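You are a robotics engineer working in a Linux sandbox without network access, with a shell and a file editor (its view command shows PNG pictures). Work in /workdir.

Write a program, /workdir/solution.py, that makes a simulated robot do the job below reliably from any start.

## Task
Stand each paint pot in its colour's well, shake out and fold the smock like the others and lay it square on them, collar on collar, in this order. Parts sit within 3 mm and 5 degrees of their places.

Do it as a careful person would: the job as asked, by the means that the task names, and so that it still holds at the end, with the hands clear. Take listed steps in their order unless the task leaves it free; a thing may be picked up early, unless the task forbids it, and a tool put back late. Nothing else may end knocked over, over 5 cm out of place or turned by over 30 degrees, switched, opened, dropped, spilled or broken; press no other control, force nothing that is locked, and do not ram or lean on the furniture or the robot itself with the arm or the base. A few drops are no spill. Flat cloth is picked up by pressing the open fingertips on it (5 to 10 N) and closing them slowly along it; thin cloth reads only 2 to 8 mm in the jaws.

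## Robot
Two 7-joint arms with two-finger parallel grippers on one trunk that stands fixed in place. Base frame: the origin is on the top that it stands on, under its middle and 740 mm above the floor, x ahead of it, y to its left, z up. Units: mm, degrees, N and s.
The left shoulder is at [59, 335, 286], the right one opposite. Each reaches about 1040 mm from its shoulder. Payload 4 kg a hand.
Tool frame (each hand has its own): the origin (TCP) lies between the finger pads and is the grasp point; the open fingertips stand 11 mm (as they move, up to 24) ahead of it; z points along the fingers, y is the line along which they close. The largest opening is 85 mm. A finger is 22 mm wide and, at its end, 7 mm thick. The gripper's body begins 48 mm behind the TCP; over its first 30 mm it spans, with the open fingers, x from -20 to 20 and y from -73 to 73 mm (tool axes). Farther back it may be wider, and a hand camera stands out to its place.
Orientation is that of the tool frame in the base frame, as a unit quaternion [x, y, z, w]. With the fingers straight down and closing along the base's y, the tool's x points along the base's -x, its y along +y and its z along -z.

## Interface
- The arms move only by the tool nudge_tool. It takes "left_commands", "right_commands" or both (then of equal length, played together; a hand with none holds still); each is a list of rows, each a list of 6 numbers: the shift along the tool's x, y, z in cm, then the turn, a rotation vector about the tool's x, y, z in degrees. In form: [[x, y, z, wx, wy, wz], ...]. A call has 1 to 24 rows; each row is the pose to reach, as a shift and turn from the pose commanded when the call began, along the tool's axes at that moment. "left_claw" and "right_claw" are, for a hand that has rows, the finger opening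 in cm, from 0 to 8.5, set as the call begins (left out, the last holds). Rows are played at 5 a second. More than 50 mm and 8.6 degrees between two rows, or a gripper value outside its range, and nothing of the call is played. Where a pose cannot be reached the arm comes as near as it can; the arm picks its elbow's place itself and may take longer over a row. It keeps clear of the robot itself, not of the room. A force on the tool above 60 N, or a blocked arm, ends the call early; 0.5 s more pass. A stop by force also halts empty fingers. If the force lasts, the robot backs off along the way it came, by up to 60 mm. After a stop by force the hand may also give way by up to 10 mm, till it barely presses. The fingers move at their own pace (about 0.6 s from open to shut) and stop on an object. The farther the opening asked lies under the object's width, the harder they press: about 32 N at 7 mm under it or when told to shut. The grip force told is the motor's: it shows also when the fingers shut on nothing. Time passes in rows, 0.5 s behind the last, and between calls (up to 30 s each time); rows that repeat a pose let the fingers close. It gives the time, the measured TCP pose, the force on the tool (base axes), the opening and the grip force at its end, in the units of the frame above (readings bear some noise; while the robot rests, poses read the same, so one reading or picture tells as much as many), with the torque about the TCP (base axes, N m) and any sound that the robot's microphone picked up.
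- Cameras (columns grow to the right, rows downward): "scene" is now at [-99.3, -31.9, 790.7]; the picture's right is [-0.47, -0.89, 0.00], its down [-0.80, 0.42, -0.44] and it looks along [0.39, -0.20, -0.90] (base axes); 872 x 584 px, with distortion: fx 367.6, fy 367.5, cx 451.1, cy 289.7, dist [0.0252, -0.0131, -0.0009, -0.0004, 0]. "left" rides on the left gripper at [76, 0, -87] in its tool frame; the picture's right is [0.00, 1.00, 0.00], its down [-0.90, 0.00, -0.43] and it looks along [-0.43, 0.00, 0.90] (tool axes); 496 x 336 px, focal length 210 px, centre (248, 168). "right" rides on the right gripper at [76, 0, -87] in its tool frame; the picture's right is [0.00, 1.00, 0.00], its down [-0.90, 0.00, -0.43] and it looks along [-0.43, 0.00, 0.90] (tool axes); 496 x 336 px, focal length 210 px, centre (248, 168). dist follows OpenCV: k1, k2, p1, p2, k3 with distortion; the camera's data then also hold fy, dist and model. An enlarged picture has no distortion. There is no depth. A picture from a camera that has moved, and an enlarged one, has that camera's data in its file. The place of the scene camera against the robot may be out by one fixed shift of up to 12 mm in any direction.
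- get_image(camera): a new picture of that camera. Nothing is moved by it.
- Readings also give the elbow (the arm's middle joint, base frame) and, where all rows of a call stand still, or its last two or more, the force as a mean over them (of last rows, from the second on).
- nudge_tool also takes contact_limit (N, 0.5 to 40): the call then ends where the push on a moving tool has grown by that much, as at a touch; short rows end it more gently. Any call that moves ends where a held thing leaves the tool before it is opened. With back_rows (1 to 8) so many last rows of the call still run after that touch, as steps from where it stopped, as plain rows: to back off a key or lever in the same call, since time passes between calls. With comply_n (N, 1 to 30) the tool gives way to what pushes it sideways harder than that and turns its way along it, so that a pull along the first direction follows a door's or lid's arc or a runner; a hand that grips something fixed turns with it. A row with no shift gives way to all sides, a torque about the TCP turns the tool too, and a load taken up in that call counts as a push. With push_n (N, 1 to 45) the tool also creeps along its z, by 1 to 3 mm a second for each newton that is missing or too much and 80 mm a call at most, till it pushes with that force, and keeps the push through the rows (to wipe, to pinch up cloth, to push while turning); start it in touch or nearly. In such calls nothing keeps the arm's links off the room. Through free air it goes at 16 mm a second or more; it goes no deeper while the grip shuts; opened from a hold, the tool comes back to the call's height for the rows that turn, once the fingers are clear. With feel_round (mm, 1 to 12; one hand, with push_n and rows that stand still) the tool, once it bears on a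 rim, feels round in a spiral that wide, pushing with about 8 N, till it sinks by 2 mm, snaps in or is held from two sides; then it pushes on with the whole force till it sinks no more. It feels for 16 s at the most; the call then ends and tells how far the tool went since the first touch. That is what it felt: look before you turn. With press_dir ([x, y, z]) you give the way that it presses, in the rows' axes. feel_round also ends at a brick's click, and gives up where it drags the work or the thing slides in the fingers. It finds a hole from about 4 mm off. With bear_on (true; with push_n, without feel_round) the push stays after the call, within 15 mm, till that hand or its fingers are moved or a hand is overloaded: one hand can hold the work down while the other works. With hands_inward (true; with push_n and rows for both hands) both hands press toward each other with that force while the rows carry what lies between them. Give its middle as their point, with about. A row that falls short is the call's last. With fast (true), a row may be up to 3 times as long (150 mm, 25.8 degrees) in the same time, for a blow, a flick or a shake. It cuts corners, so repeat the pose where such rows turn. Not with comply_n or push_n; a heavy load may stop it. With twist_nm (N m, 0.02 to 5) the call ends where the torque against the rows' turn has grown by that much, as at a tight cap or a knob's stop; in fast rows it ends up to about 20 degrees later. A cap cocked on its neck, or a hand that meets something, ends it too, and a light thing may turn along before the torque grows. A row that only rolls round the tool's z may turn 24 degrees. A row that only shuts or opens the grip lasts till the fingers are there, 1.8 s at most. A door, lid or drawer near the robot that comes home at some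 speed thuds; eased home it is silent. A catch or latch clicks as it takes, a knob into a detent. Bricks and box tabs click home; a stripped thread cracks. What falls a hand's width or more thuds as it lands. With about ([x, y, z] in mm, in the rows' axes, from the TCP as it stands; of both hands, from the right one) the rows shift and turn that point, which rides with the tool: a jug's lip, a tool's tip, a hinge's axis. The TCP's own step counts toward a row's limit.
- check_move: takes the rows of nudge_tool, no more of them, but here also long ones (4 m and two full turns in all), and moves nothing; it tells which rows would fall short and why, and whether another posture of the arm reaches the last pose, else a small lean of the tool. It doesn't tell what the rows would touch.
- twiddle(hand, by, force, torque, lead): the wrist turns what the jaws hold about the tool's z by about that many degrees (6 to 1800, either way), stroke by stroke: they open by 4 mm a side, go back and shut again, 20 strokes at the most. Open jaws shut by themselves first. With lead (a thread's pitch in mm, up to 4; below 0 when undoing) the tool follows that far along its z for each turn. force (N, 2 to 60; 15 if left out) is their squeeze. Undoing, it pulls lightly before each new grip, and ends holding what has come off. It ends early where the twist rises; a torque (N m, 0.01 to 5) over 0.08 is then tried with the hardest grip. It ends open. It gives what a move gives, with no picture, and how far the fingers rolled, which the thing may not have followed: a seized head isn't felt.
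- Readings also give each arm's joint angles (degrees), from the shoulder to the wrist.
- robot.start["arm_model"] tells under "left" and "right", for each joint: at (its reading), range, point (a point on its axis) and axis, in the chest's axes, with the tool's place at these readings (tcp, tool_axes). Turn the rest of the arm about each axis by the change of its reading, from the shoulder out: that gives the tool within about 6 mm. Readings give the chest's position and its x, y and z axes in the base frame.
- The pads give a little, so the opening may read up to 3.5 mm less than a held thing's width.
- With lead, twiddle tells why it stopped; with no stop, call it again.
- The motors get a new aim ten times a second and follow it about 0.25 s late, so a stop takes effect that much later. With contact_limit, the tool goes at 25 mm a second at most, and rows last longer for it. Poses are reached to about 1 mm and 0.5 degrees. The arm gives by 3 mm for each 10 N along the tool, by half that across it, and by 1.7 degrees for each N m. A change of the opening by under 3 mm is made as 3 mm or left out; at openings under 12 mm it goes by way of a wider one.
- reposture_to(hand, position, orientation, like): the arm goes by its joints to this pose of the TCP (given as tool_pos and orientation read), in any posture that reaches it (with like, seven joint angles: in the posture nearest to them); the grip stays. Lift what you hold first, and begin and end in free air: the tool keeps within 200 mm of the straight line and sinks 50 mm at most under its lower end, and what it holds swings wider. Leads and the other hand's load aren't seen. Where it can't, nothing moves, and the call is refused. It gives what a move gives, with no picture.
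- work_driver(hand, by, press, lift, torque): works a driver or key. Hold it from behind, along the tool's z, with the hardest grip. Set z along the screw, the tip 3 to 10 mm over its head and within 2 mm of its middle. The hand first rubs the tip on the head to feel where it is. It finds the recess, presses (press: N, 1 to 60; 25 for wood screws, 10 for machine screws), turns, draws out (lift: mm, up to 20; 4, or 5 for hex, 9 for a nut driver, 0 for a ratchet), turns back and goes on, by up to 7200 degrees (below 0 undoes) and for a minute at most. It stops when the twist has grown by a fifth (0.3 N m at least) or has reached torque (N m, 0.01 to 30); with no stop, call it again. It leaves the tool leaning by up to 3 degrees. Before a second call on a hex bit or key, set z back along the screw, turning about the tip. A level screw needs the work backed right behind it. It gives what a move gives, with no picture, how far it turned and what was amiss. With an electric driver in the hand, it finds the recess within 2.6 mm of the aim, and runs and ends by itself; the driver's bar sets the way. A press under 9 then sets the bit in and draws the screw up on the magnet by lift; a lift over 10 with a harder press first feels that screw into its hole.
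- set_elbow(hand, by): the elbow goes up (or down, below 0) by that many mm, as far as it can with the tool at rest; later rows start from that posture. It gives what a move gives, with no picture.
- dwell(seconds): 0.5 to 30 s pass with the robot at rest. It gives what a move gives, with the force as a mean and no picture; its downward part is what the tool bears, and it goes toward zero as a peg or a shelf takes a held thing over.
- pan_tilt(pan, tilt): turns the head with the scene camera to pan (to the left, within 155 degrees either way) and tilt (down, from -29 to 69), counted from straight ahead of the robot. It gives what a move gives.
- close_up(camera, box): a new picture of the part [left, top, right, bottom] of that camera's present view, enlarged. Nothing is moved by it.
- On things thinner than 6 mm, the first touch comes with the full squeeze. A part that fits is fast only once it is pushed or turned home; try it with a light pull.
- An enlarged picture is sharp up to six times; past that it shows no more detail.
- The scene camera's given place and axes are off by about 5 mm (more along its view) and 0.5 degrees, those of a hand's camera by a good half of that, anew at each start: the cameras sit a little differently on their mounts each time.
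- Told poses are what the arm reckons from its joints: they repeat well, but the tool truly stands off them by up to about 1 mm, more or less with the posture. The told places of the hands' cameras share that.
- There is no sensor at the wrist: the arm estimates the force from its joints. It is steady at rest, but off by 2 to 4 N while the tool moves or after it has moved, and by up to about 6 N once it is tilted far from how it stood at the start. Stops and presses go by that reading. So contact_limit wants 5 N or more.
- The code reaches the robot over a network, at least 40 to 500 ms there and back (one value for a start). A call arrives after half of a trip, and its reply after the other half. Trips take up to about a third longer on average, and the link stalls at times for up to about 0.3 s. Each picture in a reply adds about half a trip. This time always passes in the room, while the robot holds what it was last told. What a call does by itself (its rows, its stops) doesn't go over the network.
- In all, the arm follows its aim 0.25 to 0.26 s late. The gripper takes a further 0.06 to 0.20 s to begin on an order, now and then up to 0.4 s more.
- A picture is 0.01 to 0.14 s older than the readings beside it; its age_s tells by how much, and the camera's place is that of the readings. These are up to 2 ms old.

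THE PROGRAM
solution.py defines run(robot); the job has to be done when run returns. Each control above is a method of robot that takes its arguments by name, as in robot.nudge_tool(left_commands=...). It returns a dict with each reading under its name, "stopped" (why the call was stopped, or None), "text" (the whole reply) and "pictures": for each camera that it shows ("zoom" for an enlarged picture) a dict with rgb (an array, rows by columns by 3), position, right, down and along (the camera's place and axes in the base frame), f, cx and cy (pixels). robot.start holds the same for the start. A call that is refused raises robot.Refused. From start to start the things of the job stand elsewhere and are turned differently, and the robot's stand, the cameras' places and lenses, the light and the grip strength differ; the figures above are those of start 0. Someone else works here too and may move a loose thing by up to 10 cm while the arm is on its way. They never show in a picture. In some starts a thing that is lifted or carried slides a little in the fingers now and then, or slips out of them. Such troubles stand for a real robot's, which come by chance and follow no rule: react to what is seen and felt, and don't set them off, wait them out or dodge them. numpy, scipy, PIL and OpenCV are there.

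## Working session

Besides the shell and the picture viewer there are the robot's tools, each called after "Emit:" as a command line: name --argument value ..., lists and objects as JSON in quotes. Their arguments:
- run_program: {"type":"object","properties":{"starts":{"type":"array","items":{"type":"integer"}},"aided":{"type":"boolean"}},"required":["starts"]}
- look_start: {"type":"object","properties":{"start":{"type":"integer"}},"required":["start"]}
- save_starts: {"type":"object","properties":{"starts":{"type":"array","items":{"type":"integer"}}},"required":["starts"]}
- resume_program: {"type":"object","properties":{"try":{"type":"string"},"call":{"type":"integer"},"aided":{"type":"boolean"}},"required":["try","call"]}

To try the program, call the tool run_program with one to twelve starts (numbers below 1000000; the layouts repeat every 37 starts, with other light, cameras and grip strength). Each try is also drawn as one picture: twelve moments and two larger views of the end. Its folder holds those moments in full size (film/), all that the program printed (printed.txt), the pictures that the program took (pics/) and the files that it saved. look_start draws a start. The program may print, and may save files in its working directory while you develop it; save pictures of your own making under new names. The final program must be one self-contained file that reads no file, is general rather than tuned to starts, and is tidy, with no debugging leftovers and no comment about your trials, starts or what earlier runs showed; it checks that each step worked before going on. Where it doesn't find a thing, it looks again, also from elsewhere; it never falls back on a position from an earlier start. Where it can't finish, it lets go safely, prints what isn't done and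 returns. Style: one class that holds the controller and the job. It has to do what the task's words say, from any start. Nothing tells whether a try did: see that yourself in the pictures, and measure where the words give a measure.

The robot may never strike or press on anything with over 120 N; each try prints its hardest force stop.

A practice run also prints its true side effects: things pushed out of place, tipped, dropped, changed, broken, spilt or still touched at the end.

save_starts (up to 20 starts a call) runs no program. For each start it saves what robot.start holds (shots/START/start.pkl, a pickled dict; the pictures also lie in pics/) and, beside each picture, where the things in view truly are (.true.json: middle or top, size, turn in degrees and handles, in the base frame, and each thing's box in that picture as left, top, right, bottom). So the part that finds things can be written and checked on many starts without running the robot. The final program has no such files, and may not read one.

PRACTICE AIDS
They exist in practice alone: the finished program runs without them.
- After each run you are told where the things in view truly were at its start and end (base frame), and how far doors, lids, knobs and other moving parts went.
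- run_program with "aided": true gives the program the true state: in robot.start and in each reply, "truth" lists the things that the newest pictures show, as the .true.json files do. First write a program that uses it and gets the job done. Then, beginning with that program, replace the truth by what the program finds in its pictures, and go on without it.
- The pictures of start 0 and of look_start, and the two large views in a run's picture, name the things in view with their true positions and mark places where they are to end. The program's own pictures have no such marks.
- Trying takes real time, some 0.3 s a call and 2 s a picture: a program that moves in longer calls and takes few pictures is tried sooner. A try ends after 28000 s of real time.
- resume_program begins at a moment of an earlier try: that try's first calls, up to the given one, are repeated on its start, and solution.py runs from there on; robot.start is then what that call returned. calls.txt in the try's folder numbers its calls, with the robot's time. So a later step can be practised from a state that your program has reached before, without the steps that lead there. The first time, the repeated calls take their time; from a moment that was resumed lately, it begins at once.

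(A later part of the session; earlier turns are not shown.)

```bash
cd /workdir; cat src/c_pots.py
```

```text
    # ---------------------------------------------------------------- finding pots and wells

    def find_wells(self, picture):
        """The rough middle of each coloured well that the picture shows in the beech holder."""
        points = grid((300, 0), 500, 2)
        tones = sample(picture, lifted(points, HOLDER_TOP))
        beech = (coloured(tones, 'beech') & self.on_table(points, 20)).astype(np.float32)
        near = cv2.filter2D(beech, -1, disc(45) / disc(45).sum())
        holder = norm(points - points.reshape(-1, 2)[near.argmax()]) < 130
        inner = np.pad(disc(12), 4).astype(np.float32)
        outer = disc(16) - np.pad(disc(13), 3).astype(np.float32)
        surround = cv2.filter2D(beech, -1, outer / outer.sum())
        wells = {}
        for colour in COLOURS:
            mask = tidy(coloured(tones, colour), 2, 1).astype(np.float32)
            score = (cv2.filter2D(mask, -1, inner / inner.sum() - outer / outer.sum()) + surround / 2) * holder
            if score.max() > 0.8:
                wells[colour] = points.reshape(-1, 2)[score.argmax()]
        return wells

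    def find_pots(self, picture):
        """The colour and rough middle of each thing outside the wells that may be a pot."""
        points = grid(self.holder(), 600, 2.5)
        tones = sample(picture, lifted(points, 28))
        free = self.on_table(points, -45)
        for well in self.wells.values():
            free &= norm(points - well) > RING_RADIUS + 7
        pots = []
        for colour in set(COLOURS) - self.seated:
            found = [points[b] for b in blobs(tidy(coloured(tones, colour) & free, 5, 3))]
            found = [p.mean(0) for p in found if 100 < len(p) < 620 and norm(p - p.mean(0)).max() < 52]
            pots += [(colour, p) for p in found if norm(p - [-30, 0]) > 115]
        return pots

    def follow_holder(self, picture):
        """Takes the wells from a picture, in case the holder has been moved, as far as they keep their pattern."""
        seen = self.find_wells(picture)
        seen = {c: p for c, p in seen.items()
                if sum(abs(norm(p - q) - norm(self.wells[c] - self.wells[d])) < 14 for d, q in seen.items()) > 2}
        if seen:
            shift = np.median([p - self.wells[c] for c, p in seen.items()], 0)
            self.wells = {c: seen.get(c, p + shift) for c, p in self.wells.items()}

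    def survey(self):
        """Finds the table and the wells with the head camera, turning it if need be; true if found."""
        for view in (None, (0, 60), (-30, 55), (25, 55)):
            if view:
                self.call('pan_tilt', pan=view[0], tilt=view[1])
            picture = self.look('scene')
            if self.find_table(picture):
                self.wells = self.find_wells(picture)
                if len(self.wells) == len(COLOURS):
                    self.find_wall(picture)
                    return True
        return False

    def holder(self):
        return np.mean(list(self.wells.values()), 0)

    def off_holder(self, points):
        return outside(points, np.r_[self.holder() + 6 * self.forward, bearing(self.forward)], HOLDER)

    def ring(self, picture, colour, guess):
        """The middle of a well's ring in a close view, or None."""
        centre, clearness = fit_circle(picture, np.r_[guess, HOLDER_TOP], 8, [HOLE_RADIUS, RING_RADIUS])
        inside = coloured(sample(picture, lifted(grid(centre, 16, 2), HOLDER_TOP)), colour)
        self.note('ring', colour, centre, round(clearness, 2), inside.mean().round(2))
        return centre[:2] if clearness > 0.4 and inside.mean() > 0.25 else None

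    def calibrate(self, hand):
        """Finds how a hand's camera sits on its mount, and the wells, from three views of the holder."""
        self.park(OTHER[hand])
        rough = self.holder()
        outward = bearing(rough - self.shoulder[hand][:2])
        sightings = []
        for turn, height in ((-75, 280), (0, 400), (75, 280), (0, 250)):
            self.travel(hand, self.view_pose(hand, np.r_[self.holder(), HOLDER_TOP], height, outward + turn), 85)
            picture = self.look(hand)
            self.wells.update(self.find_wells(picture))
            picture = self.enlarge(hand, picture, np.r_[self.holder(), HOLDER_TOP], 100)
            rings = {colour: self.ring(picture, colour, well) for colour, well in self.wells.items()}
            sightings += [(picture, COLOURS.index(colour), project(picture, np.r_[centre, HOLDER_TOP]))
                          for colour, centre in rings.items() if centre is not None]

        def misfit(unknown):
            wells = lifted(unknown[6:].reshape(-1, 2), HOLDER_TOP)
            off = [(project(self.corrected(picture, unknown[:6]), wells[index]) - pixel) / picture['f'] * 260
                   for picture, index, pixel in sightings]
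            return np.concatenate(off + [unknown[:3] / 30, unknown[3:6] / 3])

        if len(sightings) < 10 or len({index for _, index, _ in sightings}) < len(COLOURS):
            return False
        fit = least_squares(misfit, np.r_[np.zeros(6), np.ravel([self.wells[c] for c in COLOURS])],
                            loss='cauchy', f_scale=0.5)
        self.wells = dict(zip(COLOURS, fit.x[6:].reshape(-1, 2)))
        if not self.mount_error:
            self.scene_shift = np.r_[self.holder() - rough, 0]
            self.far += self.scene_shift[:2] @ self.forward
        self.mount_error[hand] = fit.x[:6]
        self.note('calibrate', hand, len(sightings), fit.x, np.abs(fit.fun[:-6]).max(), self.scene_shift)
        return True

    def hover(self, hand, point, yaw=None, carrying=False):
        """Brings a hand's camera straight over a point, facing a way that keeps the point in view."""
        outward = bearing(point - self.shoulder[hand][:2])
        yaws = [outward + turn for turn in (0, 50, -50, 90, -90, 130, -130)]
        if yaw is not None:
            yaws.insert(0, yaw)
        poses = [self.camera_pose(hand, point, 215, angle, 5) for angle in yaws]
        poses = [p for p in poses if p[4:] @ heading(p[3]) > 0 and norm(p[:2]) > 125] or poses
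        self.travel(hand, min(poses, key=lambda p: max(norm(p[4:]), 12)), None if carrying else 85, CARRY_HEIGHT)
        return self.look(hand)

    def measure_pot(self, hand, colour):
        """A pot's middle and, if it lies, the heading of its lid; None if it isn't where it was seen."""
        guess = self.pots[colour]
        for _ in range(4):
            picture = self.hover(hand, guess)
            points = grid(guess, 150, 1.5)
            mask = coloured(sample(picture, lifted(points, 35)), colour) & self.on_table(points, -45)
            mask &= norm(points - self.wells[colour]) > RING_RADIUS + 4
            found = [points[b] for b in blobs(tidy(tidy(mask, 1, 3), 7, 5))]
            found = [p.mean(0) for p in found if 200 < len(p) < 2200]
            guess = min(found, key=lambda p: norm(p - guess), default=guess)
            if norm(guess - picture['position'][:2]) < 13:
                zoom = self.enlarge(hand, picture, np.r_[guess, 35], 45)
                lid, roundness = fit_circle(zoom, np.r_[guess, POT_HEIGHT + 5], 8 if found else 18, [LID_RADIUS], True)
                barrel, straightness = fit_lying_pot(zoom, guess)
                self.note('pot', colour, lid, round(roundness, 2), barrel, round(straightness, 2))
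                body = barrel[:3] if roundness < straightness else lid
                tones = sample(zoom, lifted(grid(body, 13, 1), body[2]))
                if max(roundness, straightness) < 0.5 or not painted(tones, colour):
                    return None
                around = sample(zoom, lifted(grid(guess, 32, 4), 0))
                on_wood = coloured(around, 'wood').sum() > coloured(around, 'table').sum() and self.on_table(guess, 40)
                if roundness < straightness:
                    support = HOLDER_TOP - 3 if self.off_holder(barrel[:2]) < 0 else BOARD_TOP * on_wood
                    return np.r_[barrel[:2], LID_RADIUS + support], barrel[3]
                foot = min((0, BOARD_TOP, HOLDER_TOP)[int(on_wood):], key=lambda z: abs(z + POT_HEIGHT - lid[2]))
                return (np.r_[lid[:2], foot + POT_HEIGHT / 2], None) if lid[2] > HOLDER_TOP + 5 else None
        return None

    # ---------------------------------------------------------------- moving pots

    def room(self, p, opening, colour):
        """How far the hand at a pose stays from the mast and from all pots but one."""
        points = hand_points(p, opening)
        others = [self.wells[c] if c in self.seated else self.pots.get(c) for c in COLOURS if c != colour]
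        gaps = [np.maximum(norm(points[:, :2] - other) - LID_RADIUS, points[:, 2] - 58).min()
                for other in others if other is not None]
        return min(gaps + [norm(points[:, :2]).min() - 75])

    def best_pose(self, hand, colour, point, pitch, yaws, opening):
        """Of the poses with the pads on a point, the one with most room and least twist, and its cost."""
        best, parked = (np.inf, None), {OTHER[hand]: self.rest_pose(OTHER[hand])}
        for yaw in yaws:
            p = pose(point, point[2], yaw, heading(yaw) * pitch)
            p[:3] += PAD_TO_TIP * axes(p)[:, 2]
            roll = abs(self.posture(hand, p)[3])
            if (roll < 150 and self.wall_room(p) > 0
                    and all(self.in_reach(hand, p + [0, 0, z, 0, 0, 0]) for z in (0, 70))):
                cost = roll / 30 + 3 * max(0, 9 - self.room(p, opening, colour))
                cost += self.by_wall(hand) * max(0, 90 - self.wall_room(p)) / 6
                cost += max(0, 2 * ARM_GAP - self.gap({hand: p, **parked})) / 2
                cost += sum(60 for h, q in self.blocked if h == hand and self.stride(p, q, 30, 22) < 1)
                best = min(best, (cost, p), key=lambda option: option[0])
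        return best

    def free_spots(self, colour):
        """Bare places on the table, with room to turn a pot, that both arms reach."""
        spots = grid(self.holder(), 420, 35).reshape(-1, 2)
        beside = abs((spots - self.holder()) @ self.leftward)
        good = self.on_table(spots, 135) & (beside > 210) & (beside < 360) & (norm(spots) > 270)
        good &= (spots - self.holder()) @ self.forward > -60
        for other in set(self.pots) - self.seated - {colour}:
            good &= norm(spots - self.pots[other]) > 160
        spots = sorted(spots[good], key=lambda spot: norm(spot - [330, 0]))
        return spots[:4] + sorted(spots[4:20], key=lambda spot: norm(spot - self.pots[colour]))[:1]

    @staticmethod
    def righting_grip(middle, lid):
        """Pad point, pitch and yaws of the slanted grip from which a lying pot can be turned upright."""
        return np.r_[middle[:2] + 12 * heading(lid), LID_RADIUS + 3], -35, [lid]

    def routes(self, hand, colour, middle, lid):
        """Ways to bring a pot nearer to its well: cost, pick and place pose, width, and whether it is the well."""
        around = np.arange(0, 360, 15)
        spots = self.free_spots(colour)
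        pitches = (0, 10, -10, 20, -20, 30)
        legs = []
        if lid is None:
            for pitch in pitches:
                pick = (middle + [0, 0, PAD_HEIGHT - POT_HEIGHT / 2], pitch, around, 38)
                legs.append((0, pick, (np.r_[self.wells[colour], WELL_FLOOR + PAD_HEIGHT], pitch, around), True))
                legs += [(40, pick, (np.r_[spot, PAD_HEIGHT], pitch, around), False) for spot in spots[:1]]
        else:
            for spot in spots[:2]:
                fit = np.array([self.best_pose(hand, colour, *self.righting_grip(spot, a), 48)[0] < 9 for a in around])
                headings = around[fit & np.roll(fit, 1) & np.roll(fit, -1)]
                for pitch, turn in itertools.product(pitches, (0, 90, 180, 270)):
                    height = LID_RADIUS + 5 + abs(pitch) / 6
                    width = POT_HEIGHT if turn % 180 else 37
                    pick = (middle + [0, 0, height - LID_RADIUS], pitch, [lid + turn], width)
                    legs.append((width, pick, (np.r_[spot, height], pitch, headings + turn), False))
            if middle[2] < LID_RADIUS + 1 and norm(middle[:2] - self.holder()) > 190:
                pick = (*self.righting_grip(middle, lid), 38)
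                legs += [(0, pick, (np.r_[spot, POT_HEIGHT / 2 + 12], 55, around), False) for spot in spots]
        for cost, (pads, pitch, yaws, width), place, home in legs:
            first = self.best_pose(hand, colour, pads, pitch, yaws, width + 10)
            second = self.best_pose(hand, colour, *place, width + 8)
            cost += abs(pitch) / 3 + first[0] + second[0] + (not home) * norm(place[0][:2] - pads[:2]) / 50
            yield cost, first[1], second[1], width, home

    def neighbours(self, colour):
        """The places of the other pots and of the wells."""
        return np.array([point for c, point in self.pots.items() if c != colour] + list(self.wells.values()))

    def way_up(self, hand, colour, pick, width):
        """Poses that lift a pot; near the table's edge it is first drawn in, so that it can't fall off."""
        start = pick + [0, 0, 12, 0, 0, 0]
        short = 150 - (self.far - pick[:2] @ self.forward)
        way = [start]
        for share, turn in itertools.product((1, 0.6), (0, 25, -25, 50, -50)):
            inward = np.tan(np.radians(turn)) * self.leftward - self.forward
            path = np.linspace(start, start + np.r_[share * short * inward, 10, 0, 0, 0], 8)
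            if short > 10 and norm(path[1:, None, :2] - self.neighbours(colour)).min() > 55 and all(
                    self.room(p, width, colour) > 3 and self.in_reach(hand, p) for p in path[1:]):
                way.append(path[-1])
                break
        return way + [pose(way[-1], max(LOW_CARRY, pick[2] + 25), pick[3], pick[4:])]

    def take_pot(self, hand, colour, pick, width):
        """Grips a pot and lifts it; true if it is in the fingers."""
        back = -axes(pick)[:, 2]
        above = pick + np.r_[back * 45, 0, 0, 0]
        if not (self.travel(hand, above, width + 12, CARRY_HEIGHT) and self.move({hand: pick}, step=12)):
            self.blocked.append((hand, pick))
            return False
        self.grip({hand: width - 9}, 2)
        return (abs(self.width(hand) - width) < 5 and self.move({hand: self.way_up(hand, colour, pick, width)}, step=25)
                and abs(self.width(hand) - width) < 5)

    def holds_pot(self, hand):
        return self.width(hand) > 32

    def carry_height(self, hand, colour, place):
        """How high the held pot is taken to a place: low if the way is free, so that it can't fall far."""
        for share in np.linspace(0, 1, 16):
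            p = self.between(hand, self.where(hand), place, share)
            p = self.reachable(hand, pose(p, LOW_CARRY, p[3], p[4:]))
            if (norm(self.neighbours(colour) - p[:2]).min() < 90 or self.room(p, 50, colour) < 12
                    or hand_points(p, 50)[:, 2].min() < 20):
                return CARRY_HEIGHT
        return LOW_CARRY

    def lower(self, hand, colour, place, gap):
        """Lowers a held pot, slowly over the last gap, till it bears; true if the arm gets there."""
        above = place + [0, 0, gap, 0, 0, 0]
        if (self.travel(hand, above + [0, 0, 15, 0, 0, 0], height=self.carry_height(hand, colour, place))
                and self.move({hand: above}, step=8, rest=1)):
            self.move({hand: place - [0, 0, 6, 0, 0, 0]}, step=3, contact_limit=6)
            return True
        if self.holds_pot(hand):
            self.blocked.append((hand, place))
        return False

    def let_go(self, hand, opening):
        """Opens the fingers a little and draws them back along their own axis."""
        here = self.where(hand)
        self.grip({hand: opening}, 2)
        clear = here - np.r_[axes(here)[:, 2] * 40, 0, 0, 0]
        self.move({hand: [clear, pose(clear, max(clear[2], CARRY_HEIGHT), clear[3], clear[4:])]}, step=30)

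    def aim_pot(self, hand, colour, place, slack):
        """The place pose set right by a look at the well and at the held pot; None if the pot has slid."""
        picture = self.hover(hand, self.wells[colour], place[3], True)
        if not self.holds_pot(hand):
            return None
        rough = self.find_wells(picture).get(colour, self.wells[colour])
        centre = self.ring(self.enlarge(hand, picture, np.r_[rough, HOLDER_TOP], 35), colour, rough)
        if centre is None:
            return None
        self.wells = {c: well + centre - self.wells[colour] for c, well in self.wells.items()}
        here = self.where(hand)
        upright = axes(place) @ axes(here).T
        frame = upright.T @ Rotation.from_euler('z', place[3], degrees=True).as_matrix()
        foot = here[:3] - PAD_TO_TIP * axes(here)[:, 2] - PAD_HEIGHT * frame[:, 2]
        shift, clearness = fit_held_pot(self.enlarge(hand, picture, foot + [0, 0, 25], 35), foot, frame)
        self.note('held', colour, shift, round(clearness, 2))
        if clearness > 0.45:
            if norm(shift) > slack:
                return None
            foot = foot + frame[:, ::2] @ shift
        return np.r_[np.r_[centre, WELL_FLOOR] - upright @ (foot - here[:3]), place[3:]]

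    def seat_pot(self, hand, colour, place, slack):
        """Lowers the held pot into its well, feeling for it if it meets the rim; true once it is in."""
        goal = self.aim_pot(hand, colour, place, slack)
        depth = HOLDER_TOP - WELL_FLOOR
        if goal is None or not self.lower(hand, colour, goal, depth + 4):
            return False
        if self.where(hand)[2] - goal[2] > depth - 2.5 and self.holds_pot(hand):
            self.note('rim', colour, self.where(hand) - goal)
            self.grip({hand: None}, 2, push_n=7, feel_round=3, press_dir=(-axes(goal)[2]).tolist())
        self.note('seat', colour, self.where(hand) - goal)
        self.wells[colour] = self.wells[colour] + (self.where(hand) - goal)[:2]
        return self.holds_pot(hand) and self.where(hand)[2] - goal[2] < depth - 2.5

    def spare_place(self, hand, colour, pick, tip_over):
        """The pose that sets the held pot down on a free spot, upright or else so slanted that it comes to lie."""
        pitch = pick[4:] @ heading(pick[3])
        height, pitch = (33, max(pitch, 0) + 62) if tip_over else (PAD_HEIGHT, pitch)
        options = [self.best_pose(hand, colour, np.r_[spot, height], pitch, np.arange(0, 360, 15), 50)
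                   for spot in self.free_spots(colour)]
        options = [(cost + norm(place[:2] - pick[:2]) / 50, place) for cost, place in options if cost < np.inf]
        return min(options, key=lambda option: option[0], default=(0, pick))[1]

    def stands_in_well(self, hand, colour):
        """Whether two slanted views show a plain, level lid at the height of a pot that is down in its well."""
        top = np.r_[self.wells[colour], WELL_FLOOR + POT_HEIGHT]
        yaw = bearing(top[:2] - self.shoulder[hand][:2])
        seen = False
        for side in (1, -1):
            view = self.view_pose(hand, top + np.r_[65 * side * heading(yaw + 90), 0], 250, yaw)
            self.travel(hand, view, 85, CARRY_HEIGHT)
            zoom = self.enlarge(hand, self.look(hand), top, 40)
            lid, roundness = fit_circle(zoom, top, 4, [LID_RADIUS], True)
            tones = np.nan_to_num(sample(zoom, lifted(grid(lid, 14, 1), lid[2]))[disc(14) > 0])
            patchy = np.ptp(np.percentile(tones, [2, 98], axis=0), axis=0).max() / (tones.mean(0).max() + 0.5)
            self.note('seated', colour, lid - top, round(roundness, 2), round(patchy, 2))
            if patchy > 0.45 or not painted(tones, colour):
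                return False
            seen |= (roundness > 0.5 and patchy < (0.3 if colour == 'black' else 0.19)
                     and norm(lid[:2] - top[:2]) < 7 and abs(lid[2] - top[2]) < 6)
        return seen

    def check_wells(self, colours):
        """Counts those of these pots as seated that stand in their wells, and gives the others."""
        self.follow_holder(self.overlook(self.holder()))
        for colour in colours:
            if self.stands_in_well('right', colour):
                self.seated.add(colour)
            else:
                self.seated.discard(colour)
        return [colour for colour in colours if colour not in self.seated]

    def look_for_pots(self):
        """Parks both hands and looks for the pots, with the head and then from above with the hands."""
        def doubt(colour, point):
            return sum(c == colour and norm(point - p) < 30 for c, p in self.mistaken)

        def missing():
            return [c for c in COLOURS if c not in self.seated and all(doubt(*pot) for pot in seen if pot[0] == c)]

        for hand in HANDS:
            self.park(hand)
        seen = self.find_pots(self.look('scene'))
        for hand, ahead, aside in (('left', 120, 200), ('right', 120, -200), ('right', -60, -60)):
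            if missing():
                point = self.holder() + self.spot(ahead, aside)
                self.travel(hand, self.view_pose(hand, np.r_[point, 0], 520, bearing(self.forward)), 85)
                seen += self.find_pots(self.look(hand))
                self.park(hand)
        if missing():
            seen += [(colour, self.wells[colour]) for colour in self.check_wells(missing())]
        seen.sort(key=lambda pot: (doubt(*pot), norm(pot[1] - self.pots.get(pot[0], self.holder()))), reverse=True)
        self.pots = {colour: point for colour, point in seen if colour not in self.seated}

    def advance_pot(self, colour, earlier_moves):
        """Takes a pot one move nearer to its well; false if it has to be looked for again."""
        def cheapest(hand, middle, lid):
            route = min(self.routes(hand, colour, middle, lid), key=lambda r: r[0], default=(np.inf,))
            return (route[0] + 4 * (hand != self.last_hand), hand) + route[1:]

        hand = min(cheapest(h, np.r_[self.pots[colour], 27], None) for h in HANDS)[1]
        for _ in HANDS:
            self.park(OTHER[hand])
            found = self.measure_pot(hand, colour)
            if not found:
                self.mistaken.append((colour, self.pots[colour]))
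                return False
            self.last_hand, self.pots[colour] = hand, found[0][:2]
            cost, hand, *route = min(cheapest(h, *found) for h in HANDS)
            if hand == self.last_hand:
                break
        self.note('route', colour, cost, hand, route)
        if cost == np.inf or hand != self.last_hand:
            return False
        pick, place, width, home = route
        if not self.take_pot(hand, colour, pick, width):
            if self.holds_pot(hand):
                self.lower(hand, colour, pick, 5)
            self.let_go(hand, width + 12)
            return False
        if found[1] is None:
            self.lid_width = max(self.lid_width, self.width(hand))
        upside_down = found[1] is None and self.width(hand) < self.lid_width - 1.6
        if home and not upside_down and self.seat_pot(hand, colour, place, 4 + earlier_moves):
            self.let_go(hand, 46)
            if self.stands_in_well(hand, colour):
                self.seated.add(colour)
                del self.pots[colour]
            return colour in self.seated
        if home or upside_down:
            place = self.spare_place(hand, colour, pick, upside_down)
        down = any(self.holds_pot(hand) and self.lower(hand, colour, p, 18) for p in (place, pick, pick))
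        arrived, here = down and self.holds_pot(hand), self.where(hand)
        self.pots[colour] = (here[:3] - PAD_TO_TIP * axes(here)[:, 2])[:2]
        self.let_go(hand, width + 14)
        return arrived

    def stand_pots(self):
        """Stands every pot in its well; true if all are there."""
        self.look_for_pots()
        moves = dict.fromkeys(COLOURS, 0)
        while waiting := [c for c in self.pots if moves[c] < 10]:
            colour = min(waiting, key=lambda c: (not 0 < moves[c] < 5, norm(self.pots[c] - self.holder())))
            if not self.advance_pot(colour, moves[colour]):
                self.look_for_pots()
            moves[colour] += 1
        return len(self.seated) == len(COLOURS)
```

```bash
cd /workdir; sed -n 222,325p runs/051_start123/log.txt | cut -c1-230; cat src/z_note.py; cat dev/build.py
```

```text
[99] nudge_tool  real=1.2/131 t=170.5  right_claw=8.5
      R n=3 [ 299.6 -165.9   97.7   34.4    4.2    2.7] w=85.3 F=[-1.4, -0.9, 1.8] q=[42, 13, 10, 135, -5, 27, 5]
[100] get_image right real=0.9/132
[101] close_up right real=0.6/133
NOTE pot red [ 363.8 -127.3   25. ] 0.58 [ 357.  -131.1   16.1   29.6] 0.83
NOTE route red 15.173057439688723 right [array([ 361.5, -128.6,   11.9,   29.6,  -30.4,  -17.3]), array([ 398. , -131.3,   27.6,  345. ,   53.1,  -14.2]), 38, False]
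[102] nudge_tool  real=2.2/136 t=174.9  right_claw=5.0
      R n=9 [ 383.7 -115.8   49.    29.9  -30.8  -17.3] w=50.4 F=[-0.8, -1.1, 0.6] q=[37, 55, 10, 77, -8, 84, 4]
[103] nudge_tool  real=1.0/136 t=176.8  
      R n=4 [ 360.9 -128.5   12.    29.6  -30.4  -17.4] w=50.4 F=[0.3, -0.2, 0.4] q=[38, 56, 10, 84, -8, 76, 4]
[104] nudge_tool  real=0.9/137 t=178.4  right_claw=2.9
      R n=2 [ 361.3 -128.3   12.2   29.6  -30.3  -17.3] w=37.4 F=[0.3, -0.2, 0.5] q=[38, 56, 10, 84, -8, 76, 4]
[105] nudge_tool  real=1.1/138 t=179.8  
      R n=3 [ 362.4 -128.1   56.    29.6  -30.2  -17.3] w=37.4 F=[-0.6, -0.9, -0.7] q=[38, 51, 10, 83, -8, 81, 4]
NOTE carry red 56 [ 362.4 -128.1   56.    29.6  -30.2  -17.3] [ 398.  -131.3   27.6  345.    53.1  -14.2]
[106] nudge_tool  real=6.0/145 t=186.9  
      R n=14 [ 395.1 -131.5   59.5  -11.9   48.3  -14.3] w=37.4 F=[1.7, -0.1, -1.3] q=[36, 60, -51, 136, 94, 93, -175]
   SHORT {'right': array([ 398. , -131.3,   60.6,  345. ,   53.1,  -14.2])}
NOTE carry red 56 [ 395.1 -131.5   59.5  -11.9   48.3  -14.3] [ 361.5 -128.6   11.9   29.6  -30.4  -17.3]
[107] set_elbow  real=0.7/145 t=188.0  hand=right by=250
      R n=0 [ 395.3 -131.5   60.2  -11.9   48.3  -14.3] w=37.4 F=[1.4, 0.1, -1.7] q=[36, 60, -51, 136, 94, 93, -175]
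[108] nudge_tool  real=2.6/148 t=191.9  
      R n=14 [ 361.  -128.3   44.1   29.5  -30.5  -16.8] w=37.4 F=[-0.8, -0.9, 0.3] q=[0, 79, -77, 82, 50, 101, -50]
[109] nudge_tool  real=1.5/149 t=193.4  
      R n=3 [ 361.5 -128.5   30.4   29.4  -30.7  -17.3] w=37.4 F=[-0.4, -0.7, 1.3] q=[0, 80, -76, 82, 51, 101, -49]
[110] nudge_tool  real=2.3/152 t=196.1 stopped in row 9 (right hand): the force on the tool changed by as much as was asked; the commanded pose now lies on the row's line, as far along as the tool got contact_limit=6
      R n=9 [ 362.2 -128.8   12.3   29.8  -30.1  -17.7] w=37.4 F=[-0.8, -0.8, 2.8] q=[1, 81, -74, 82, 52, 99, -49]
   SHORT {'right': array([ 361.5, -128.6,    5.9,   29.6,  -30.4,  -17.3])}
[111] nudge_tool  real=0.9/153 t=197.6  right_claw=5.2
      R n=2 [ 362.2 -128.8   12.3   29.8  -30.1  -17.7] w=52.6 F=[-0.6, -0.9, 2.2] q=[1, 81, -74, 82, 52, 99, -49]
[112] nudge_tool  real=1.1/154 t=199.2  
      R n=4 [ 382.3 -117.6  105.3   29.7  -29.9  -17.4] w=52.6 F=[0.0, -1.5, 0.3] q=[3, 70, -71, 74, 42, 104, -42]
[113] set_elbow  real=1.6/157 t=202.8  hand=right by=250
      R n=0 [ 382.  -117.7  104.7   29.8  -30.   -17.6] w=52.6 F=[-0.2, -0.5, 0.4] q=[25, 50, -14, 76, 7, 90, -10]
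[114] nudge_tool  real=1.8/159 t=205.1  right_claw=8.5
      R n=7 [ 311.9 -161.9   98.1   33.8    4.     2.5] w=85.3 F=[0.5, -0.5, -0.2] q=[19, 15, -18, 132, 10, 29, -11]
[115] get_image right real=0.6/159
[116] close_up right real=0.7/160
NOTE pot red [ 365.  -127.2   31.5] 0.57 [ 358.1 -131.5   16.1   29.6] 0.83
NOTE route red 15.288677530894908 right [array([ 362.5, -129. ,   11.9,   29.6,  -30.4,  -17.3]), array([ 363. , -131.3,   27.6,  345. ,   53.1,  -14.2]), 38, False]
[117] nudge_tool  real=1.9/163 t=209.6  right_claw=5.0
      R n=9 [ 386.2 -115.9   48.8   29.4  -30.5  -16.9] w=50.4 F=[0.3, -1.4, 0.5] q=[25, 56, -13, 76, 7, 84, -10]
[118] nudge_tool  real=1.0/164 t=211.2  
      R n=4 [ 362.6 -128.8   12.    30.   -30.2  -17.2] w=50.4 F=[0.2, 0.0, 0.3] q=[25, 57, -13, 83, 8, 76, -10]
[119] nudge_tool  real=0.9/165 t=212.7  right_claw=2.9
      R n=2 [ 362.7 -128.9   12.3   29.8  -30.4  -17.4] w=37.4 F=[0.1, -0.2, -0.2] q=[25, 57, -13, 83, 8, 76, -10]
[120] nudge_tool  real=1.2/166 t=214.1  
      R n=3 [ 362.  -128.8   55.3   29.8  -30.4  -17.4] w=37.4 F=[0.0, -2.0, -0.6] q=[25, 53, -14, 82, 7, 81, -10]
NOTE carry red 56 [ 362.  -128.8   55.3   29.8  -30.4  -17.4] [ 363.  -131.3   27.6  345.    53.1  -14.2]
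[121] nudge_tool  real=5.2/171 t=218.8  
      R n=14 [ 363.2 -131.    60.3  -11.7   47.   -14.3] w=37.4 F=[1.2, -0.8, -1.2] q=[106, 50, 40, 139, 84, 20, -172]
   SHORT {'right': array([ 363. , -131.3,   60.6,  345. ,   53.1,  -14.2])}
NOTE carry red 56 [ 363.2 -131.    60.3  -11.7   47.   -14.3] [ 362.5 -129.    11.9   29.6  -30.4  -17.3]
[122] set_elbow  real=1.6/173 t=220.5  hand=right by=250
      R n=0 [ 363.2 -130.8   60.2  -11.7   47.   -14.4] w=37.4 F=[0.8, -0.9, -1.0] q=[94, 45, 23, 139, 86, 33, -175]
[123] nudge_tool  real=4.4/177 t=224.7  
      R n=14 [ 362.6 -129.2   44.9   29.5  -30.3  -17.1] w=37.4 F=[-1.1, -0.5, 1.4] q=[12, 59, -38, 82, 23, 84, -25]
[124] nudge_tool  real=1.4/179 t=226.1  
      R n=3 [ 362.  -129.4   29.8   29.5  -30.1  -17.2] w=37.4 F=[0.2, -0.3, 0.8] q=[12, 60, -37, 83, 24, 82, -25]
[125] nudge_tool  real=1.9/181 t=228.7 stopped in row 8 (right hand): the force on the tool changed by as much as was asked; the commanded pose now lies on the row's line, as far along as the tool got contact_limit=6
      R n=8 [ 362.2 -128.2   12.6   29.5  -30.5  -17.4] w=37.4 F=[0.1, 0.1, 1.7] q=[13, 63, -37, 82, 25, 81, -26]
   SHORT {'right': array([ 362.5, -129. ,    5.9,   29.6,  -30.4,  -17.3])}
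[126] nudge_tool  real=0.7/181 t=230.1  right_claw=5.2
      R n=2 [ 363.3 -128.6   12.5   29.5  -30.5  -17.4] w=52.6 F=[-0.2, -0.2, 0.9] q=[13, 63, -37, 82, 25, 81, -26]
[127] nudge_tool  real=0.8/182 t=231.8  
      R n=4 [ 381.9 -117.3  104.9   29.6  -30.4  -17.3] w=52.6 F=[-0.1, -0.3, 0.3] q=[13, 56, -39, 75, 21, 93, -23]
[128] set_elbow  real=1.2/184 t=234.6  hand=right by=250
      R n=0 [ 381.7 -117.1  105.    29.5  -30.4  -17.4] w=52.6 F=[0.9, -0.4, 0.8] q=[28, 50, -7, 75, 2, 90, -6]
[129] nudge_tool  real=1.1/185 t=236.9  right_claw=8.5
      R n=7 [ 313.1 -161.3   98.6   33.9    4.1    2.8] w=85.3 F=[0.9, -0.4, 0.3] q=[25, 15, -10, 132, 5, 28, -5]
[130] get_image right real=0.5/186
[131] close_up right real=0.5/186
NOTE pot red [ 365.5 -126.4   38. ] 0.56 [ 358.6 -131.5   15.3   29.2] 0.83
NOTE route red 15.479439810579867 right [array([ 363.1, -129. ,   11.9,   29.2,  -30.5,  -17.1]), array([ 353.5, -119. ,   27.6,   90. ,    0. ,   55. ]), 38, False]
[132] nudge_tool  real=1.6/188 t=241.6  right_claw=5.0
      R n=9 [ 386.5 -116.7   47.9   29.2  -30.9  -16.9] w=50.4 F=[-0.7, -0.9, -0.1] q=[28, 55, -7, 76, 3, 84, -6]
[133] nudge_tool  real=1.3/190 t=243.3  
      R n=4 [ 362.6 -129.4   12.4   29.   -30.4  -17.3] w=50.4 F=[0.1, -0.8, 1.0] q=[28, 56, -6, 83, 3, 76, -6]
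[134] nudge_tool  real=0.8/191 t=244.7  right_claw=2.9
      R n=2 [ 362.7 -129.2   12.7   29.2  -30.4  -17.2] w=37.4 F=[0.0, -0.8, 1.3] q=[28, 56, -6, 83, 3, 76, -6]
[135] nudge_tool  real=0.9/192 t=246.2  
      R n=3 [ 363.3 -128.7   56.    29.1  -30.3  -17.1] w=37.4 F=[-0.3, -1.7, -0.9] q=[28, 52, -7, 83, 3, 81, -6]
NOTE carry red 56 [ 363.3 -128.7   56.    29.1  -30.3  -17.1] [ 353.5 -119.    27.6   90.     0.    55. ]
[136] nudge_tool  real=2.5/194 t=249.9  
      R n=14 [ 352.8 -118.3   60.    90.    -0.3   55.5] w=37.4 F=[0.1, -0.9, -1.9] q=[-52, 72, -59, 133, 8, 10, 96]
[137] nudge_tool  real=0.8/195 t=251.3  
      R n=3 [ 353.2 -119.9   45.6   89.9   -0.    54.5] w=37.4 F=[-1.2, -0.1, -0.3] q=[-51, 72, -57, 133, 9, 9, 97]
[138] nudge_tool  real=1.8/197 t=253.9 stopped in row 9 (right hand): the force on the tool changed by as much as was asked; the commanded pose now lies on the row's line, as far along as the tool got contact_limit=6
      R n=9 [ 353.5 -118.5   28.4   90.2   -0.    55. ] w=37.4 F=[-2.0, 0.4, -2.7] q=[-50, 75, -55, 132, 10, 7, 98]
   SHORT {'right': array([ 353.5, -119. ,   21.6,   90. ,    0. ,   55. ])}
[139] nudge_tool  real=0.8/197 t=255.4  right_claw=5.2
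      R n=2 [ 353.4 -118.6   28.9   90.2   -0.    55. ] w=52.6 F=[-1.8, 0.3, -2.1] q=[-50, 75, -55, 132, 10, 7, 98]
[140] nudge_tool  real=1.3/199 t=257.1  
      R n=4 [ 353.7 -151.5  105.    90.2    0.1   54.7] w=52.6 F=[-0.9, -0.4, -2.0] q=[-60, 65, -66, 132, 6, 21, 94]
[141] set_elbow  real=1.9/202 t=261.6  hand=right by=250
      R n=0 [ 354.1 -151.3  104.6   90.2   -0.    55. ] w=52.6 F=[-1.0, -1.6, -0.7] q=[-30, 42, -16, 133, -63, 48, 167]
[142] nudge_tool  real=1.9/203 t=265.5  right_claw=8.5
      R n=11 [ 299.  -166.8   98.2   34.5    3.9    2.8] w=85.3 F=[0.4, -0.1, -0.4] q=[66, 14, 39, 136, -20, 30, 23]
[143] get_image right real=0.5/204
[144] close_up right real=0.5/204
NOTE pot red [ 355.8 -125.1   44.5] 0.87 [ 353.8 -118.6   42.1  107.8] 0.39
NOTE route red 0.252962149543914 right [array([ 355.8, -125.1,   27. ,   30. ,    0. ,    0. ]), array([259.1,  58.4,  44.5,  60. ,   0. ,   0. ]), 38, True]
[145] nudge_tool  real=1.1/206 t=268.9  right_claw=5.0
      R n=4 [ 356.1 -124.5   72.4   30.3    0.     0. ] w=50.4 F=[0.7, -1.3, 0.4] q=[60, 28, 34, 121, -26, 38, 22]

    def note(self, *things):
        pass

    def keep(self, *things, **more):
        pass

    def memo(self):
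        pass
import sys, glob
src=''.join(open(f).read() for f in sorted(glob.glob('/workdir/src/*.py')))
open('/workdir/dev/job.py','w').write(src)
if len(sys.argv)>1:
    if sys.argv[1]=='final': open('/workdir/solution.py','w').write(src)
    else: open('/workdir/solution.py','w').write(src+'\n'+open('/workdir/dev/trace.py').read()+open('/workdir/dev/res.py').read()+'\n'+open(sys.argv[1]).read())
```

```bash
cd /workdir; cat src/d_cloth.py | sed -n 1,330p
```

```text
    # ---------------------------------------------------------------- finding the smocks

    def overlook(self, point, yaw=0):
        """A close view of what lies round a point, from straight above with the right hand's camera."""
        self.park('left')
        self.travel('right', self.view_pose('right', np.r_[point, 0], 560, bearing(self.forward) + yaw), 85, 200)
        return self.look('right')

    def cloth_patches(self, picture, height, pile=None):
        """Plane points, where the picture shows the table off the holder and a pile, and the patches of cloth there."""
        points = grid(picture['position'], 520, 3)
        tones = sample(picture, lifted(points, height))
        known = np.isfinite(tones[..., 0]) & self.on_table(points, 2) & (self.off_holder(points) > 9)
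        if pile is not None:
            known &= outside(points, pile, FOLDED) > 20
        cloth = tidy(tidy(yellow(tones) & known, 0, 1), 3, 1)
        return points, known, [patch for patch in blobs(cloth) if patch.sum() > 250]

    def find_pile(self):
        """Finds the pile's middle and the heading of its collars; true if found."""
        places = [self.holder() + self.spot(80, aside) for aside in (-730, -560, -880)]
        for place in places if self.pile is None else [self.pile[:2]] + places:
            picture = self.overlook(place, -90)
            points, _, patches = self.cloth_patches(picture, PILE_TOP)
            self.keep('pile', picture, centre=place, z=PILE_TOP)
            for patch in patches + [part for patch in patches for part in blobs(tidy(patch, 0, 15))]:
                middle, size, angle = cv2.minAreaRect(points[patch].astype(np.float32))
                if (patch.sum() * 9 > 0.85 * np.prod(size) and norm(np.sort(size) - FOLDED - 10) < 45
                        and (self.smock is None or norm(self.smock - middle) > 100)):
                    frames = [np.r_[middle, wrap(angle + 90 * (size[1] > size[0]) + turn)] for turn in (0, 180)]
                    if self.pile is None:
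                        zoom = self.enlarge('right', picture, np.r_[middle, PILE_TOP], 140)
                        frame = max(frames, key=lambda frame: seams(zoom, frame))
                    else:
                        frame = min(frames, key=lambda frame: abs(wrap(frame[2] - self.pile[2])))
                    # The thin neck hardly shows, so the middle is measured from the fold.
                    self.pile = np.r_[placed([0, np.clip(FOLDED[1] - 4 - max(size), 0, 12) / 2], frame), frame[2]]
                    self.note('pile', self.pile, size)
                    return True
        return False

    def bench(self):
        """The free stretch of table between the pots and the pile: its left and right end and its depth."""
        corners = placed(grid((0, 0), 1, 2).reshape(-1, 2) * (FOLDED / 2 + 20), self.pile)
        depth = self.far - self.shoulder['right'][:2] @ self.forward - 88
        return self.holder() @ self.leftward - 105, (corners @ self.leftward).max(), depth

    def find_smock(self, height=8):
        """The points of the loose smock, those of its outline, and the picture of it; None if not found."""
        left, right, _ = self.bench()
        bench = self.spot(self.far - 210, (left + right) / 2)
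        places = [self.smock, self.pile[:2] - 300 * self.forward, bench, bench - 300 * self.forward, self.lane()]
        for point in [place for place in places if place is not None]:
            for _ in range(3):
                behind = abs(wrap(bearing(point - self.shoulder['right'][:2]) - bearing(self.forward))) > 70
                picture = self.overlook(point, -90 * behind)
                points, known, patches = self.cloth_patches(picture, height, self.pile)
                if not patches:
                    break
                self.smock = points[patches[0]].mean(0)
                if norm(self.smock - point) < 90:
                    self.keep('smock', picture, pile=self.pile, centre=self.smock, z=height)
                    return points[patches[0]], outline_of(points, known, patches[0]), picture
                point = self.smock
        return None

    def folded_to(self, length, height):
        """Points, frame (at the left end) and size of the smock if it is an oblong of this length, else None."""
        found = self.find_smock(height)
        if not found:
            return None
        cells = found[0]
        frame, size = boxed(cells, bearing(-self.leftward))
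        bulge, fill = abs(local(cells, frame)[:, 0]).max() - size[0] / 2, len(cells) * 9 / np.prod(size)
        self.note('folded', frame, size, 'neck %.0f bulge %.0f fill %.2f' % (local(neck_middle(cells, frame, -1), frame)[0], bulge, fill))
        square = (abs(size - [PACKAGE[0], length]) < [19, 22]).all() and bulge < 17 and fill > 0.83
        return (cells, frame, size) if square else None

    def lies_square(self, leeway):
        """Whether the smock on the pile is smooth, keeps to the pile's edges and has its collar on theirs."""
        picture = self.overlook(self.pile[:2], -90)
        top = PILE_TOP + 17
        points, _, patches = self.cloth_patches(picture, top)
        self.keep('final', picture, centre=self.pile[:2], z=PILE_TOP + 17, reach=180)
        if not patches:
            return False
        cells = points[patches[0]]
        edges = sides(local(cells, self.pile), range(-85, 100, 5))
        neck, clearness = find_collar(picture, self.pile, top)
        widths, creases = edges.sum(1), wrinkles(patch_tones(picture, self.pile, [0, -15], [68, 50], top))
        flaws = np.r_[outside(cells, self.pile, FOLDED).max() - 20, widths.max() - FOLDED[0] - 19,
                      widths.max() - widths[:4].mean() - 36, (edges - np.median(edges, 0)).max() - 14,
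                      abs(neck - [0, NECK_ON_PILE]) - [20, 17], 2 * creases - 16]
        self.note('overhang', np.r_[local(cells, self.pile).max(0), -local(cells, self.pile).min(0)] - np.tile(FOLDED / 2, 2), 'neck', neck, round(clearness, 1), flaws)
        return clearness > 1.5 and (flaws < leeway).all()

    # ---------------------------------------------------------------- handling cloth

    def pinch_is_free(self, p):
        """Whether the open hand at a pose keeps clear of the pots, their holder, the pile and the wall."""
        points = hand_points(p, 45)
        holder = np.maximum(self.off_holder(points[:, :2]), points[:, 2] - HOLDER_TOP).min()
        pile = np.maximum(outside(points[:, :2], self.pile, PILE_BOARD), points[:, 2] - PILE_TOP).min()
        return min(self.room(p, 45, None) - 8, holder - 3, pile - 3, self.wall_room(p)) > 0

    def pinch_poses(self, hand, point, closing, later=(np.zeros(6),)):
        """Costs and poses for a pinch with the jaws closing about along a heading.

        The wrist must be able to follow some later shifts and turns, each with its lean.
        """
        options = []
        for twist, side, pitch in itertools.product(range(-60, 61, 15), (90, -90), range(-32, 33, 8)):
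            p = pose(point, point[2], closing + twist + side, heading(closing + twist + side) * pitch)
            roll = self.posture(hand, p)[3]
            rolls = [roll + q[3] + wrap(self.posture(hand, np.r_[p[:4], 0, 0] + q)[3] - roll - q[3]) for q in later]
            if abs(roll) < 140 and np.abs(rolls).max() < 155:
                if self.in_reach(hand, p) and self.in_reach(hand, p + [0, 0, 40, 0, 0, 0]) and self.pinch_is_free(p):
                    cost = abs(twist) / 15 + abs(pitch) / 10 + abs(roll) / 200 + heading(p[3]) @ self.leftward / 2
                    options.append((cost, p))
        return options

    def pinch_at(self, grips, opening):
        """Pinches with each hand at its grip (the arguments of pinch_poses); true if all hold."""
        choices = itertools.product(*(self.pinch_poses(h, *grip) for h, grip in grips.items()))
        for choice in sorted(choices, key=lambda choice: sum(cost for cost, _ in choice))[:4000]:
            poses = {h: p for h, (_, p) in zip(grips, choice)}
            if len(poses) == 1 or self.gap(poses) > ARM_GAP:
                self.note('pinch', poses)
                if self.pinch(poses, opening):
                    return True
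                break
        self.put_down()
        return False

    def pinch(self, poses, opening):
        """Presses open fingertips on the cloth and shuts them; true if each hand has some."""
        ways = {}
        for hand, p in poses.items():
            self.raise_elbow(hand)
            here = self.where(hand)
            ways[hand] = [pose(here, max(here[2], 130), here[3], here[4:]), pose(p, 130, p[3], p[4:]),
                          p + [0, 0, 22, 0, 0, 0]]
        if not self.move(ways, dict.fromkeys(poses, opening)):
            return False
        self.move(poses, step=8, contact_limit=10)
        for _ in range(5):
            self.grip(dict.fromkeys(poses), 3, push_n=7)
            if min(self.state[h + '_wrist_force'][2] for h in poses) > 4:
                break
        self.grip(dict.fromkeys(poses, 0), 2, push_n=7)
        return self.holds_cloth(*poses)

    def holds_cloth(self, *hands):
        return all(0.9 < self.width(hand) < 25 for hand in hands)

    def release(self, way=np.zeros(2)):
        """Lets the cloth go, strokes its end down along a way and lifts the hands off it."""
        hands = [h for h in HANDS if self.width(h) < 25]
        if hands:
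            self.grip(dict.fromkeys(hands, 30), 2)
            steps = [np.r_[way * length, rise, 0, 0, 0] for length, rise in ((30, 4), (40, 30), (40, 110))]
            self.move({h: list(self.where(h) + steps) for h in hands}, step=28)

    def put_down(self, way=np.zeros(2)):
        """Lets the cloth go; if it is still up in the air, it is first laid on the bench."""
        high = [h for h in HANDS if self.holds_cloth(h) and self.where(h)[2] > 130]
        if high:
            for hand in set(HANDS) - set(high):
                self.park(hand)
            left, _, depth = self.bench()
            here = np.mean([self.where(h)[:3] for h in high], 0)
            marks = [np.r_[self.spot(self.far - back, left - 230), z]
                     for back, z in ((80, max(here[2], 300)), (min(depth, 320), 70))]
            self.move({h: [self.where(h) + np.r_[mark - here, 0, 0, 0] for mark in marks] for h in high})
            self.smock = self.spot(self.far - 200, left - 230)
        self.release(way)

    def carry(self, ahead, heights, span, middle, yaws, lean=0):
        """Poses of both hands, this far apart along the table, at their places past its edge and their heights."""
        ahead, heights = np.broadcast_to(ahead, 2), np.broadcast_to(heights, 2)
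        points = [self.spot(self.far + ahead[i], middle + (0.5 - i) * span) for i in range(2)]
        return {h: pose(points[i], heights[i], yaws[i], lean * self.forward) for i, h in enumerate(HANDS)}

    def follow(self, stations, **options):
        return self.move({h: [station[h] for station in stations] for h in HANDS}, **options)

    # ---------------------------------------------------------------- shaking out

    def tip_grip(self, hand, cells, origin, size=30):
        """The pinch at the cloth's farthest tip from a point, of those that a hand can reach."""
        for cell in cells[np.argsort(-norm(cells - origin))[::max(25, len(cells) // 60)]]:
            tip = cells[norm(cells - cell) < size].mean(0)
            grip = lifted(tip, 7), bearing(tip - origin) + 90
            if self.on_table(tip, 12) and self.pinch_poses(hand, *grip):
                break
        return {hand: grip}

    def take_ends(self, grip, middle):
        """Lifts the smock over its middle by one grip, trails it and takes its farthest tip too; true if both hold."""
        left, _, _ = self.bench()
        if not self.pinch_at(grip, 45):
            return False
        base, along = self.shoulder['right'][:2], bearing(self.forward)
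        start = self.spot(self.far - 90, left + 65)
        way = [pose(middle, self.where('right')[2] + 300, self.where('right')[3])]
        for angle in np.linspace(bearing(middle - base), bearing(start - base), 4)[:-1]:
            way.append(pose(base + heading(angle) * np.clip(norm(middle - base), 380, 500), 620, angle))
        self.move({'right': way + [pose(start, 600, along - 30)]})
        self.move({'right': [pose(start, 400, along - 60),
                             pose(self.spot(self.far - 150, left - 455), 200, along - 90)]})
        self.smock = self.spot(self.far - 150, left - 200)
        if self.holds_cloth('right'):
            tail = np.r_[self.spot(self.far - 140, left - 110), 0]
            self.travel('left', self.view_pose('left', tail, 450, along - 90), 85)
            picture = self.look('left')
            self.keep('tail', picture, pile=self.pile, centre=self.smock, cam='left')
            points, _, patches = self.cloth_patches(picture, 8, self.pile)
            if patches:
                return self.pinch_at(self.tip_grip('left', points[patches[0]], self.where('right')[:2]), 45)
        self.put_down()
        return False

    def shake_out(self, middle, rise, longest):
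        """Lifts the smock past the table's edge, pulls it taut and shakes it; gives the span and yaws, or None."""
        first, second = (self.where(h) for h in HANDS)
        turn = wrap(bearing(self.leftward) - bearing(first[:2] - second[:2]))
        yaws = [first[3] + turn, second[3] + turn]
        span = norm(first[:3] - second[:3]) - 15
        self.move({h: pose(p, max(p[2], 150), p[3]) for h, p in zip(HANDS, (first, second))})
        for ahead, height in ((-60, 400), (55, 420)):
            if not self.holds_cloth(*HANDS):
                return None
            self.follow([self.carry(ahead, height + rise, span, middle, yaws)])
        self.follow([self.carry(55, 420 + rise, longest, middle, yaws)], step=6, contact_limit=5)
        span = norm(self.where('left')[:2] - self.where('right')[:2]) - 10
        self.follow([self.carry(55, 420 + rise, span, middle, yaws)])
        self.note('span', span)
        if self.holds_cloth(*HANDS):
            swings = [np.r_[self.forward * 55, -25, 0, 0, 0], np.r_[self.forward * -25, 15, 0, 0, 0]]
            self.play({h: [self.where(h) + s for s in swings * 3] + [self.where(h)] * 5 for h in HANDS}, fast=True)
        return (span, yaws) if self.holds_cloth(*HANDS) else None

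    def lay_open(self):
        """Shakes out the smock that both hands hold by its ends and draws it in over the table's edge."""
        left, right, depth = self.bench()
        middle = left - 255
        held = self.shake_out(middle, np.zeros(2), 540)
        if held:
            span, yaws = held
            end = -min(depth, 360)
            short = min(span, left - right - 30)
            last = min(middle + (span - short) / 2, left - 15 - short / 2)
            self.follow([self.carry(40, 230, span, middle, yaws), self.carry(-170, 200, span, middle, yaws),
                         self.carry(end + 20, 70, span, middle, yaws), self.carry(end, 14, short, last, yaws)], step=35)
            self.smock = self.spot(self.far - 190, middle)
        self.put_down()

    def side_grips(self, cells, frame, side):
        """The pinches at one side's hem corner and on top of its sleeve."""
        flat = local(cells, frame) * [side, 1]
        corner = flat[((flat @ [1, -1]) - 3 * np.maximum(norm(flat - HALF_OUTLINE[1]) - 50, 0)).argmax()]
        corner = placed(flat[norm(flat - corner) < 28].mean(0) * [side, 1], frame)
        normal = heading(55)
        for lateral in range(SLEEVE_GRIP, 140, -5):
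            seam = np.array([lateral, np.interp(lateral, *HALF_OUTLINE[[5, 4]].T)])
            strip = flat[(abs((flat - seam) @ across(normal)) < 5) & (norm(flat - seam) < 40)]
            seam = placed((seam + (((strip - seam) @ normal).max(initial=-40) - 8) * normal) * [side, 1], frame)
            if self.on_table(seam, 22):
                break
        return {'left': (lifted(corner, 7), frame[2] - 90 * side), 'right': (lifted(seam, 7), frame[2] - 55 * side)}

    def lay_side(self, frame):
        """Shakes out the smock that is held by one side, draws it in over the table's edge and folds that side in.

        True if the whole length of that side was stretched between the hands.
        """
        left, right, depth = self.bench()
        rise = np.array([0, abs(local(self.where('right')[:2], frame)[0]) - 140])
        middle = np.clip(right + 251, left - 205, left - 183)
        held = self.shake_out(middle, rise, 370)
        if held:
            span, yaws = held[0] - 16, held[1]
            fold = max(-355, -depth)
            self.follow([self.carry(40, 230 + rise, span, middle, yaws),
                         self.carry(-170, 200 + rise, span, middle, yaws),
                         self.carry(fold, 95 + 1.3 * rise, span, middle, yaws)], step=35)
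            flap = rise + [28, 0]
            self.follow([self.carry(fold, 48 + rise, span, middle, yaws, -5),
                         self.carry(fold + 23 + flap, 32 + flap / 3, span, middle, yaws, -28),
                         self.carry(fold + 38 + flap, 18, span, middle, yaws, -35)], step=18)
            self.smock = self.spot(self.far + fold + 150, middle - 40)
        taut = bool(held) and held[0] > 335 and self.holds_cloth(*HANDS)
        self.put_down(self.forward)
        return taut

    # ---------------------------------------------------------------- folding

    def trailed(self, frame, edges):
        """A strip's frame, turned about the hem to where the head sees the edges of its collar end."""
        flat = grid((0, 0), 1, 1 / 150) * [150, 45] + [0, SHOULDERS]
        points = lifted(placed(flat, frame), 8)
        picture = self.enlarge('scene', self.look('scene'), points[150, 150], 130)
        self.keep('trail', picture, frame=frame, edges=edges, cam='scene')
        share = tidy(yellow(sample(picture, points)), 2, 2).mean(1)
        slope = np.gradient(cv2.GaussianBlur(share, (1, 0), 1, sigmaY=3).ravel())
        shifts = np.arange(-36, 37)
        match = np.interp(shifts - edges[1], flat[:, 0, 0], slope) - np.interp(shifts + edges[0], flat[:, 0, 0], slope)
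        self.note('trail', shifts[match.argmax()], match.max().round(3))
        return frame - [0, 0, np.degrees(shifts[match.argmax()] / SHOULDERS) * (match.max() > 0.05)]

    def fold_over(self, frame, goal, line, height, edges=None):
        """Draws the pinched smock from its frame to another and folds it over a line; true if the hands held on.

        The line (offset, heading) is given in the smock's frame. If its edges are given, the fold follows them.
        """
        first = {h: self.where(h) for h in HANDS}
        drawn = {h: pose(placed(local(p[:2], frame), goal), 35, p[3] + wrap(goal[2] - frame[2]))
                 for h, p in first.items()}
        raised = {h: pose(0.9 * p[:2] + 0.1 * drawn[h][:2], 35, p[3], p[4:]) for h, p in first.items()}

        def station(share, rise, lean):
            ways = {h: placed(mirrored(local(p[:2], goal), *line)[0], goal) - p[:2] for h, p in drawn.items()}
            return {h: pose(drawn[h][:2] + share * way, height + rise * norm(way) / 2, drawn[h][3],
                            -lean * way / norm(way)) for h, way in ways.items()}

        self.follow([raised, drawn], step=30)
        self.follow([station(0.2, 0.5, 0)], step=22)
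        if edges is not None:
            goal = self.trailed(goal, edges)
```

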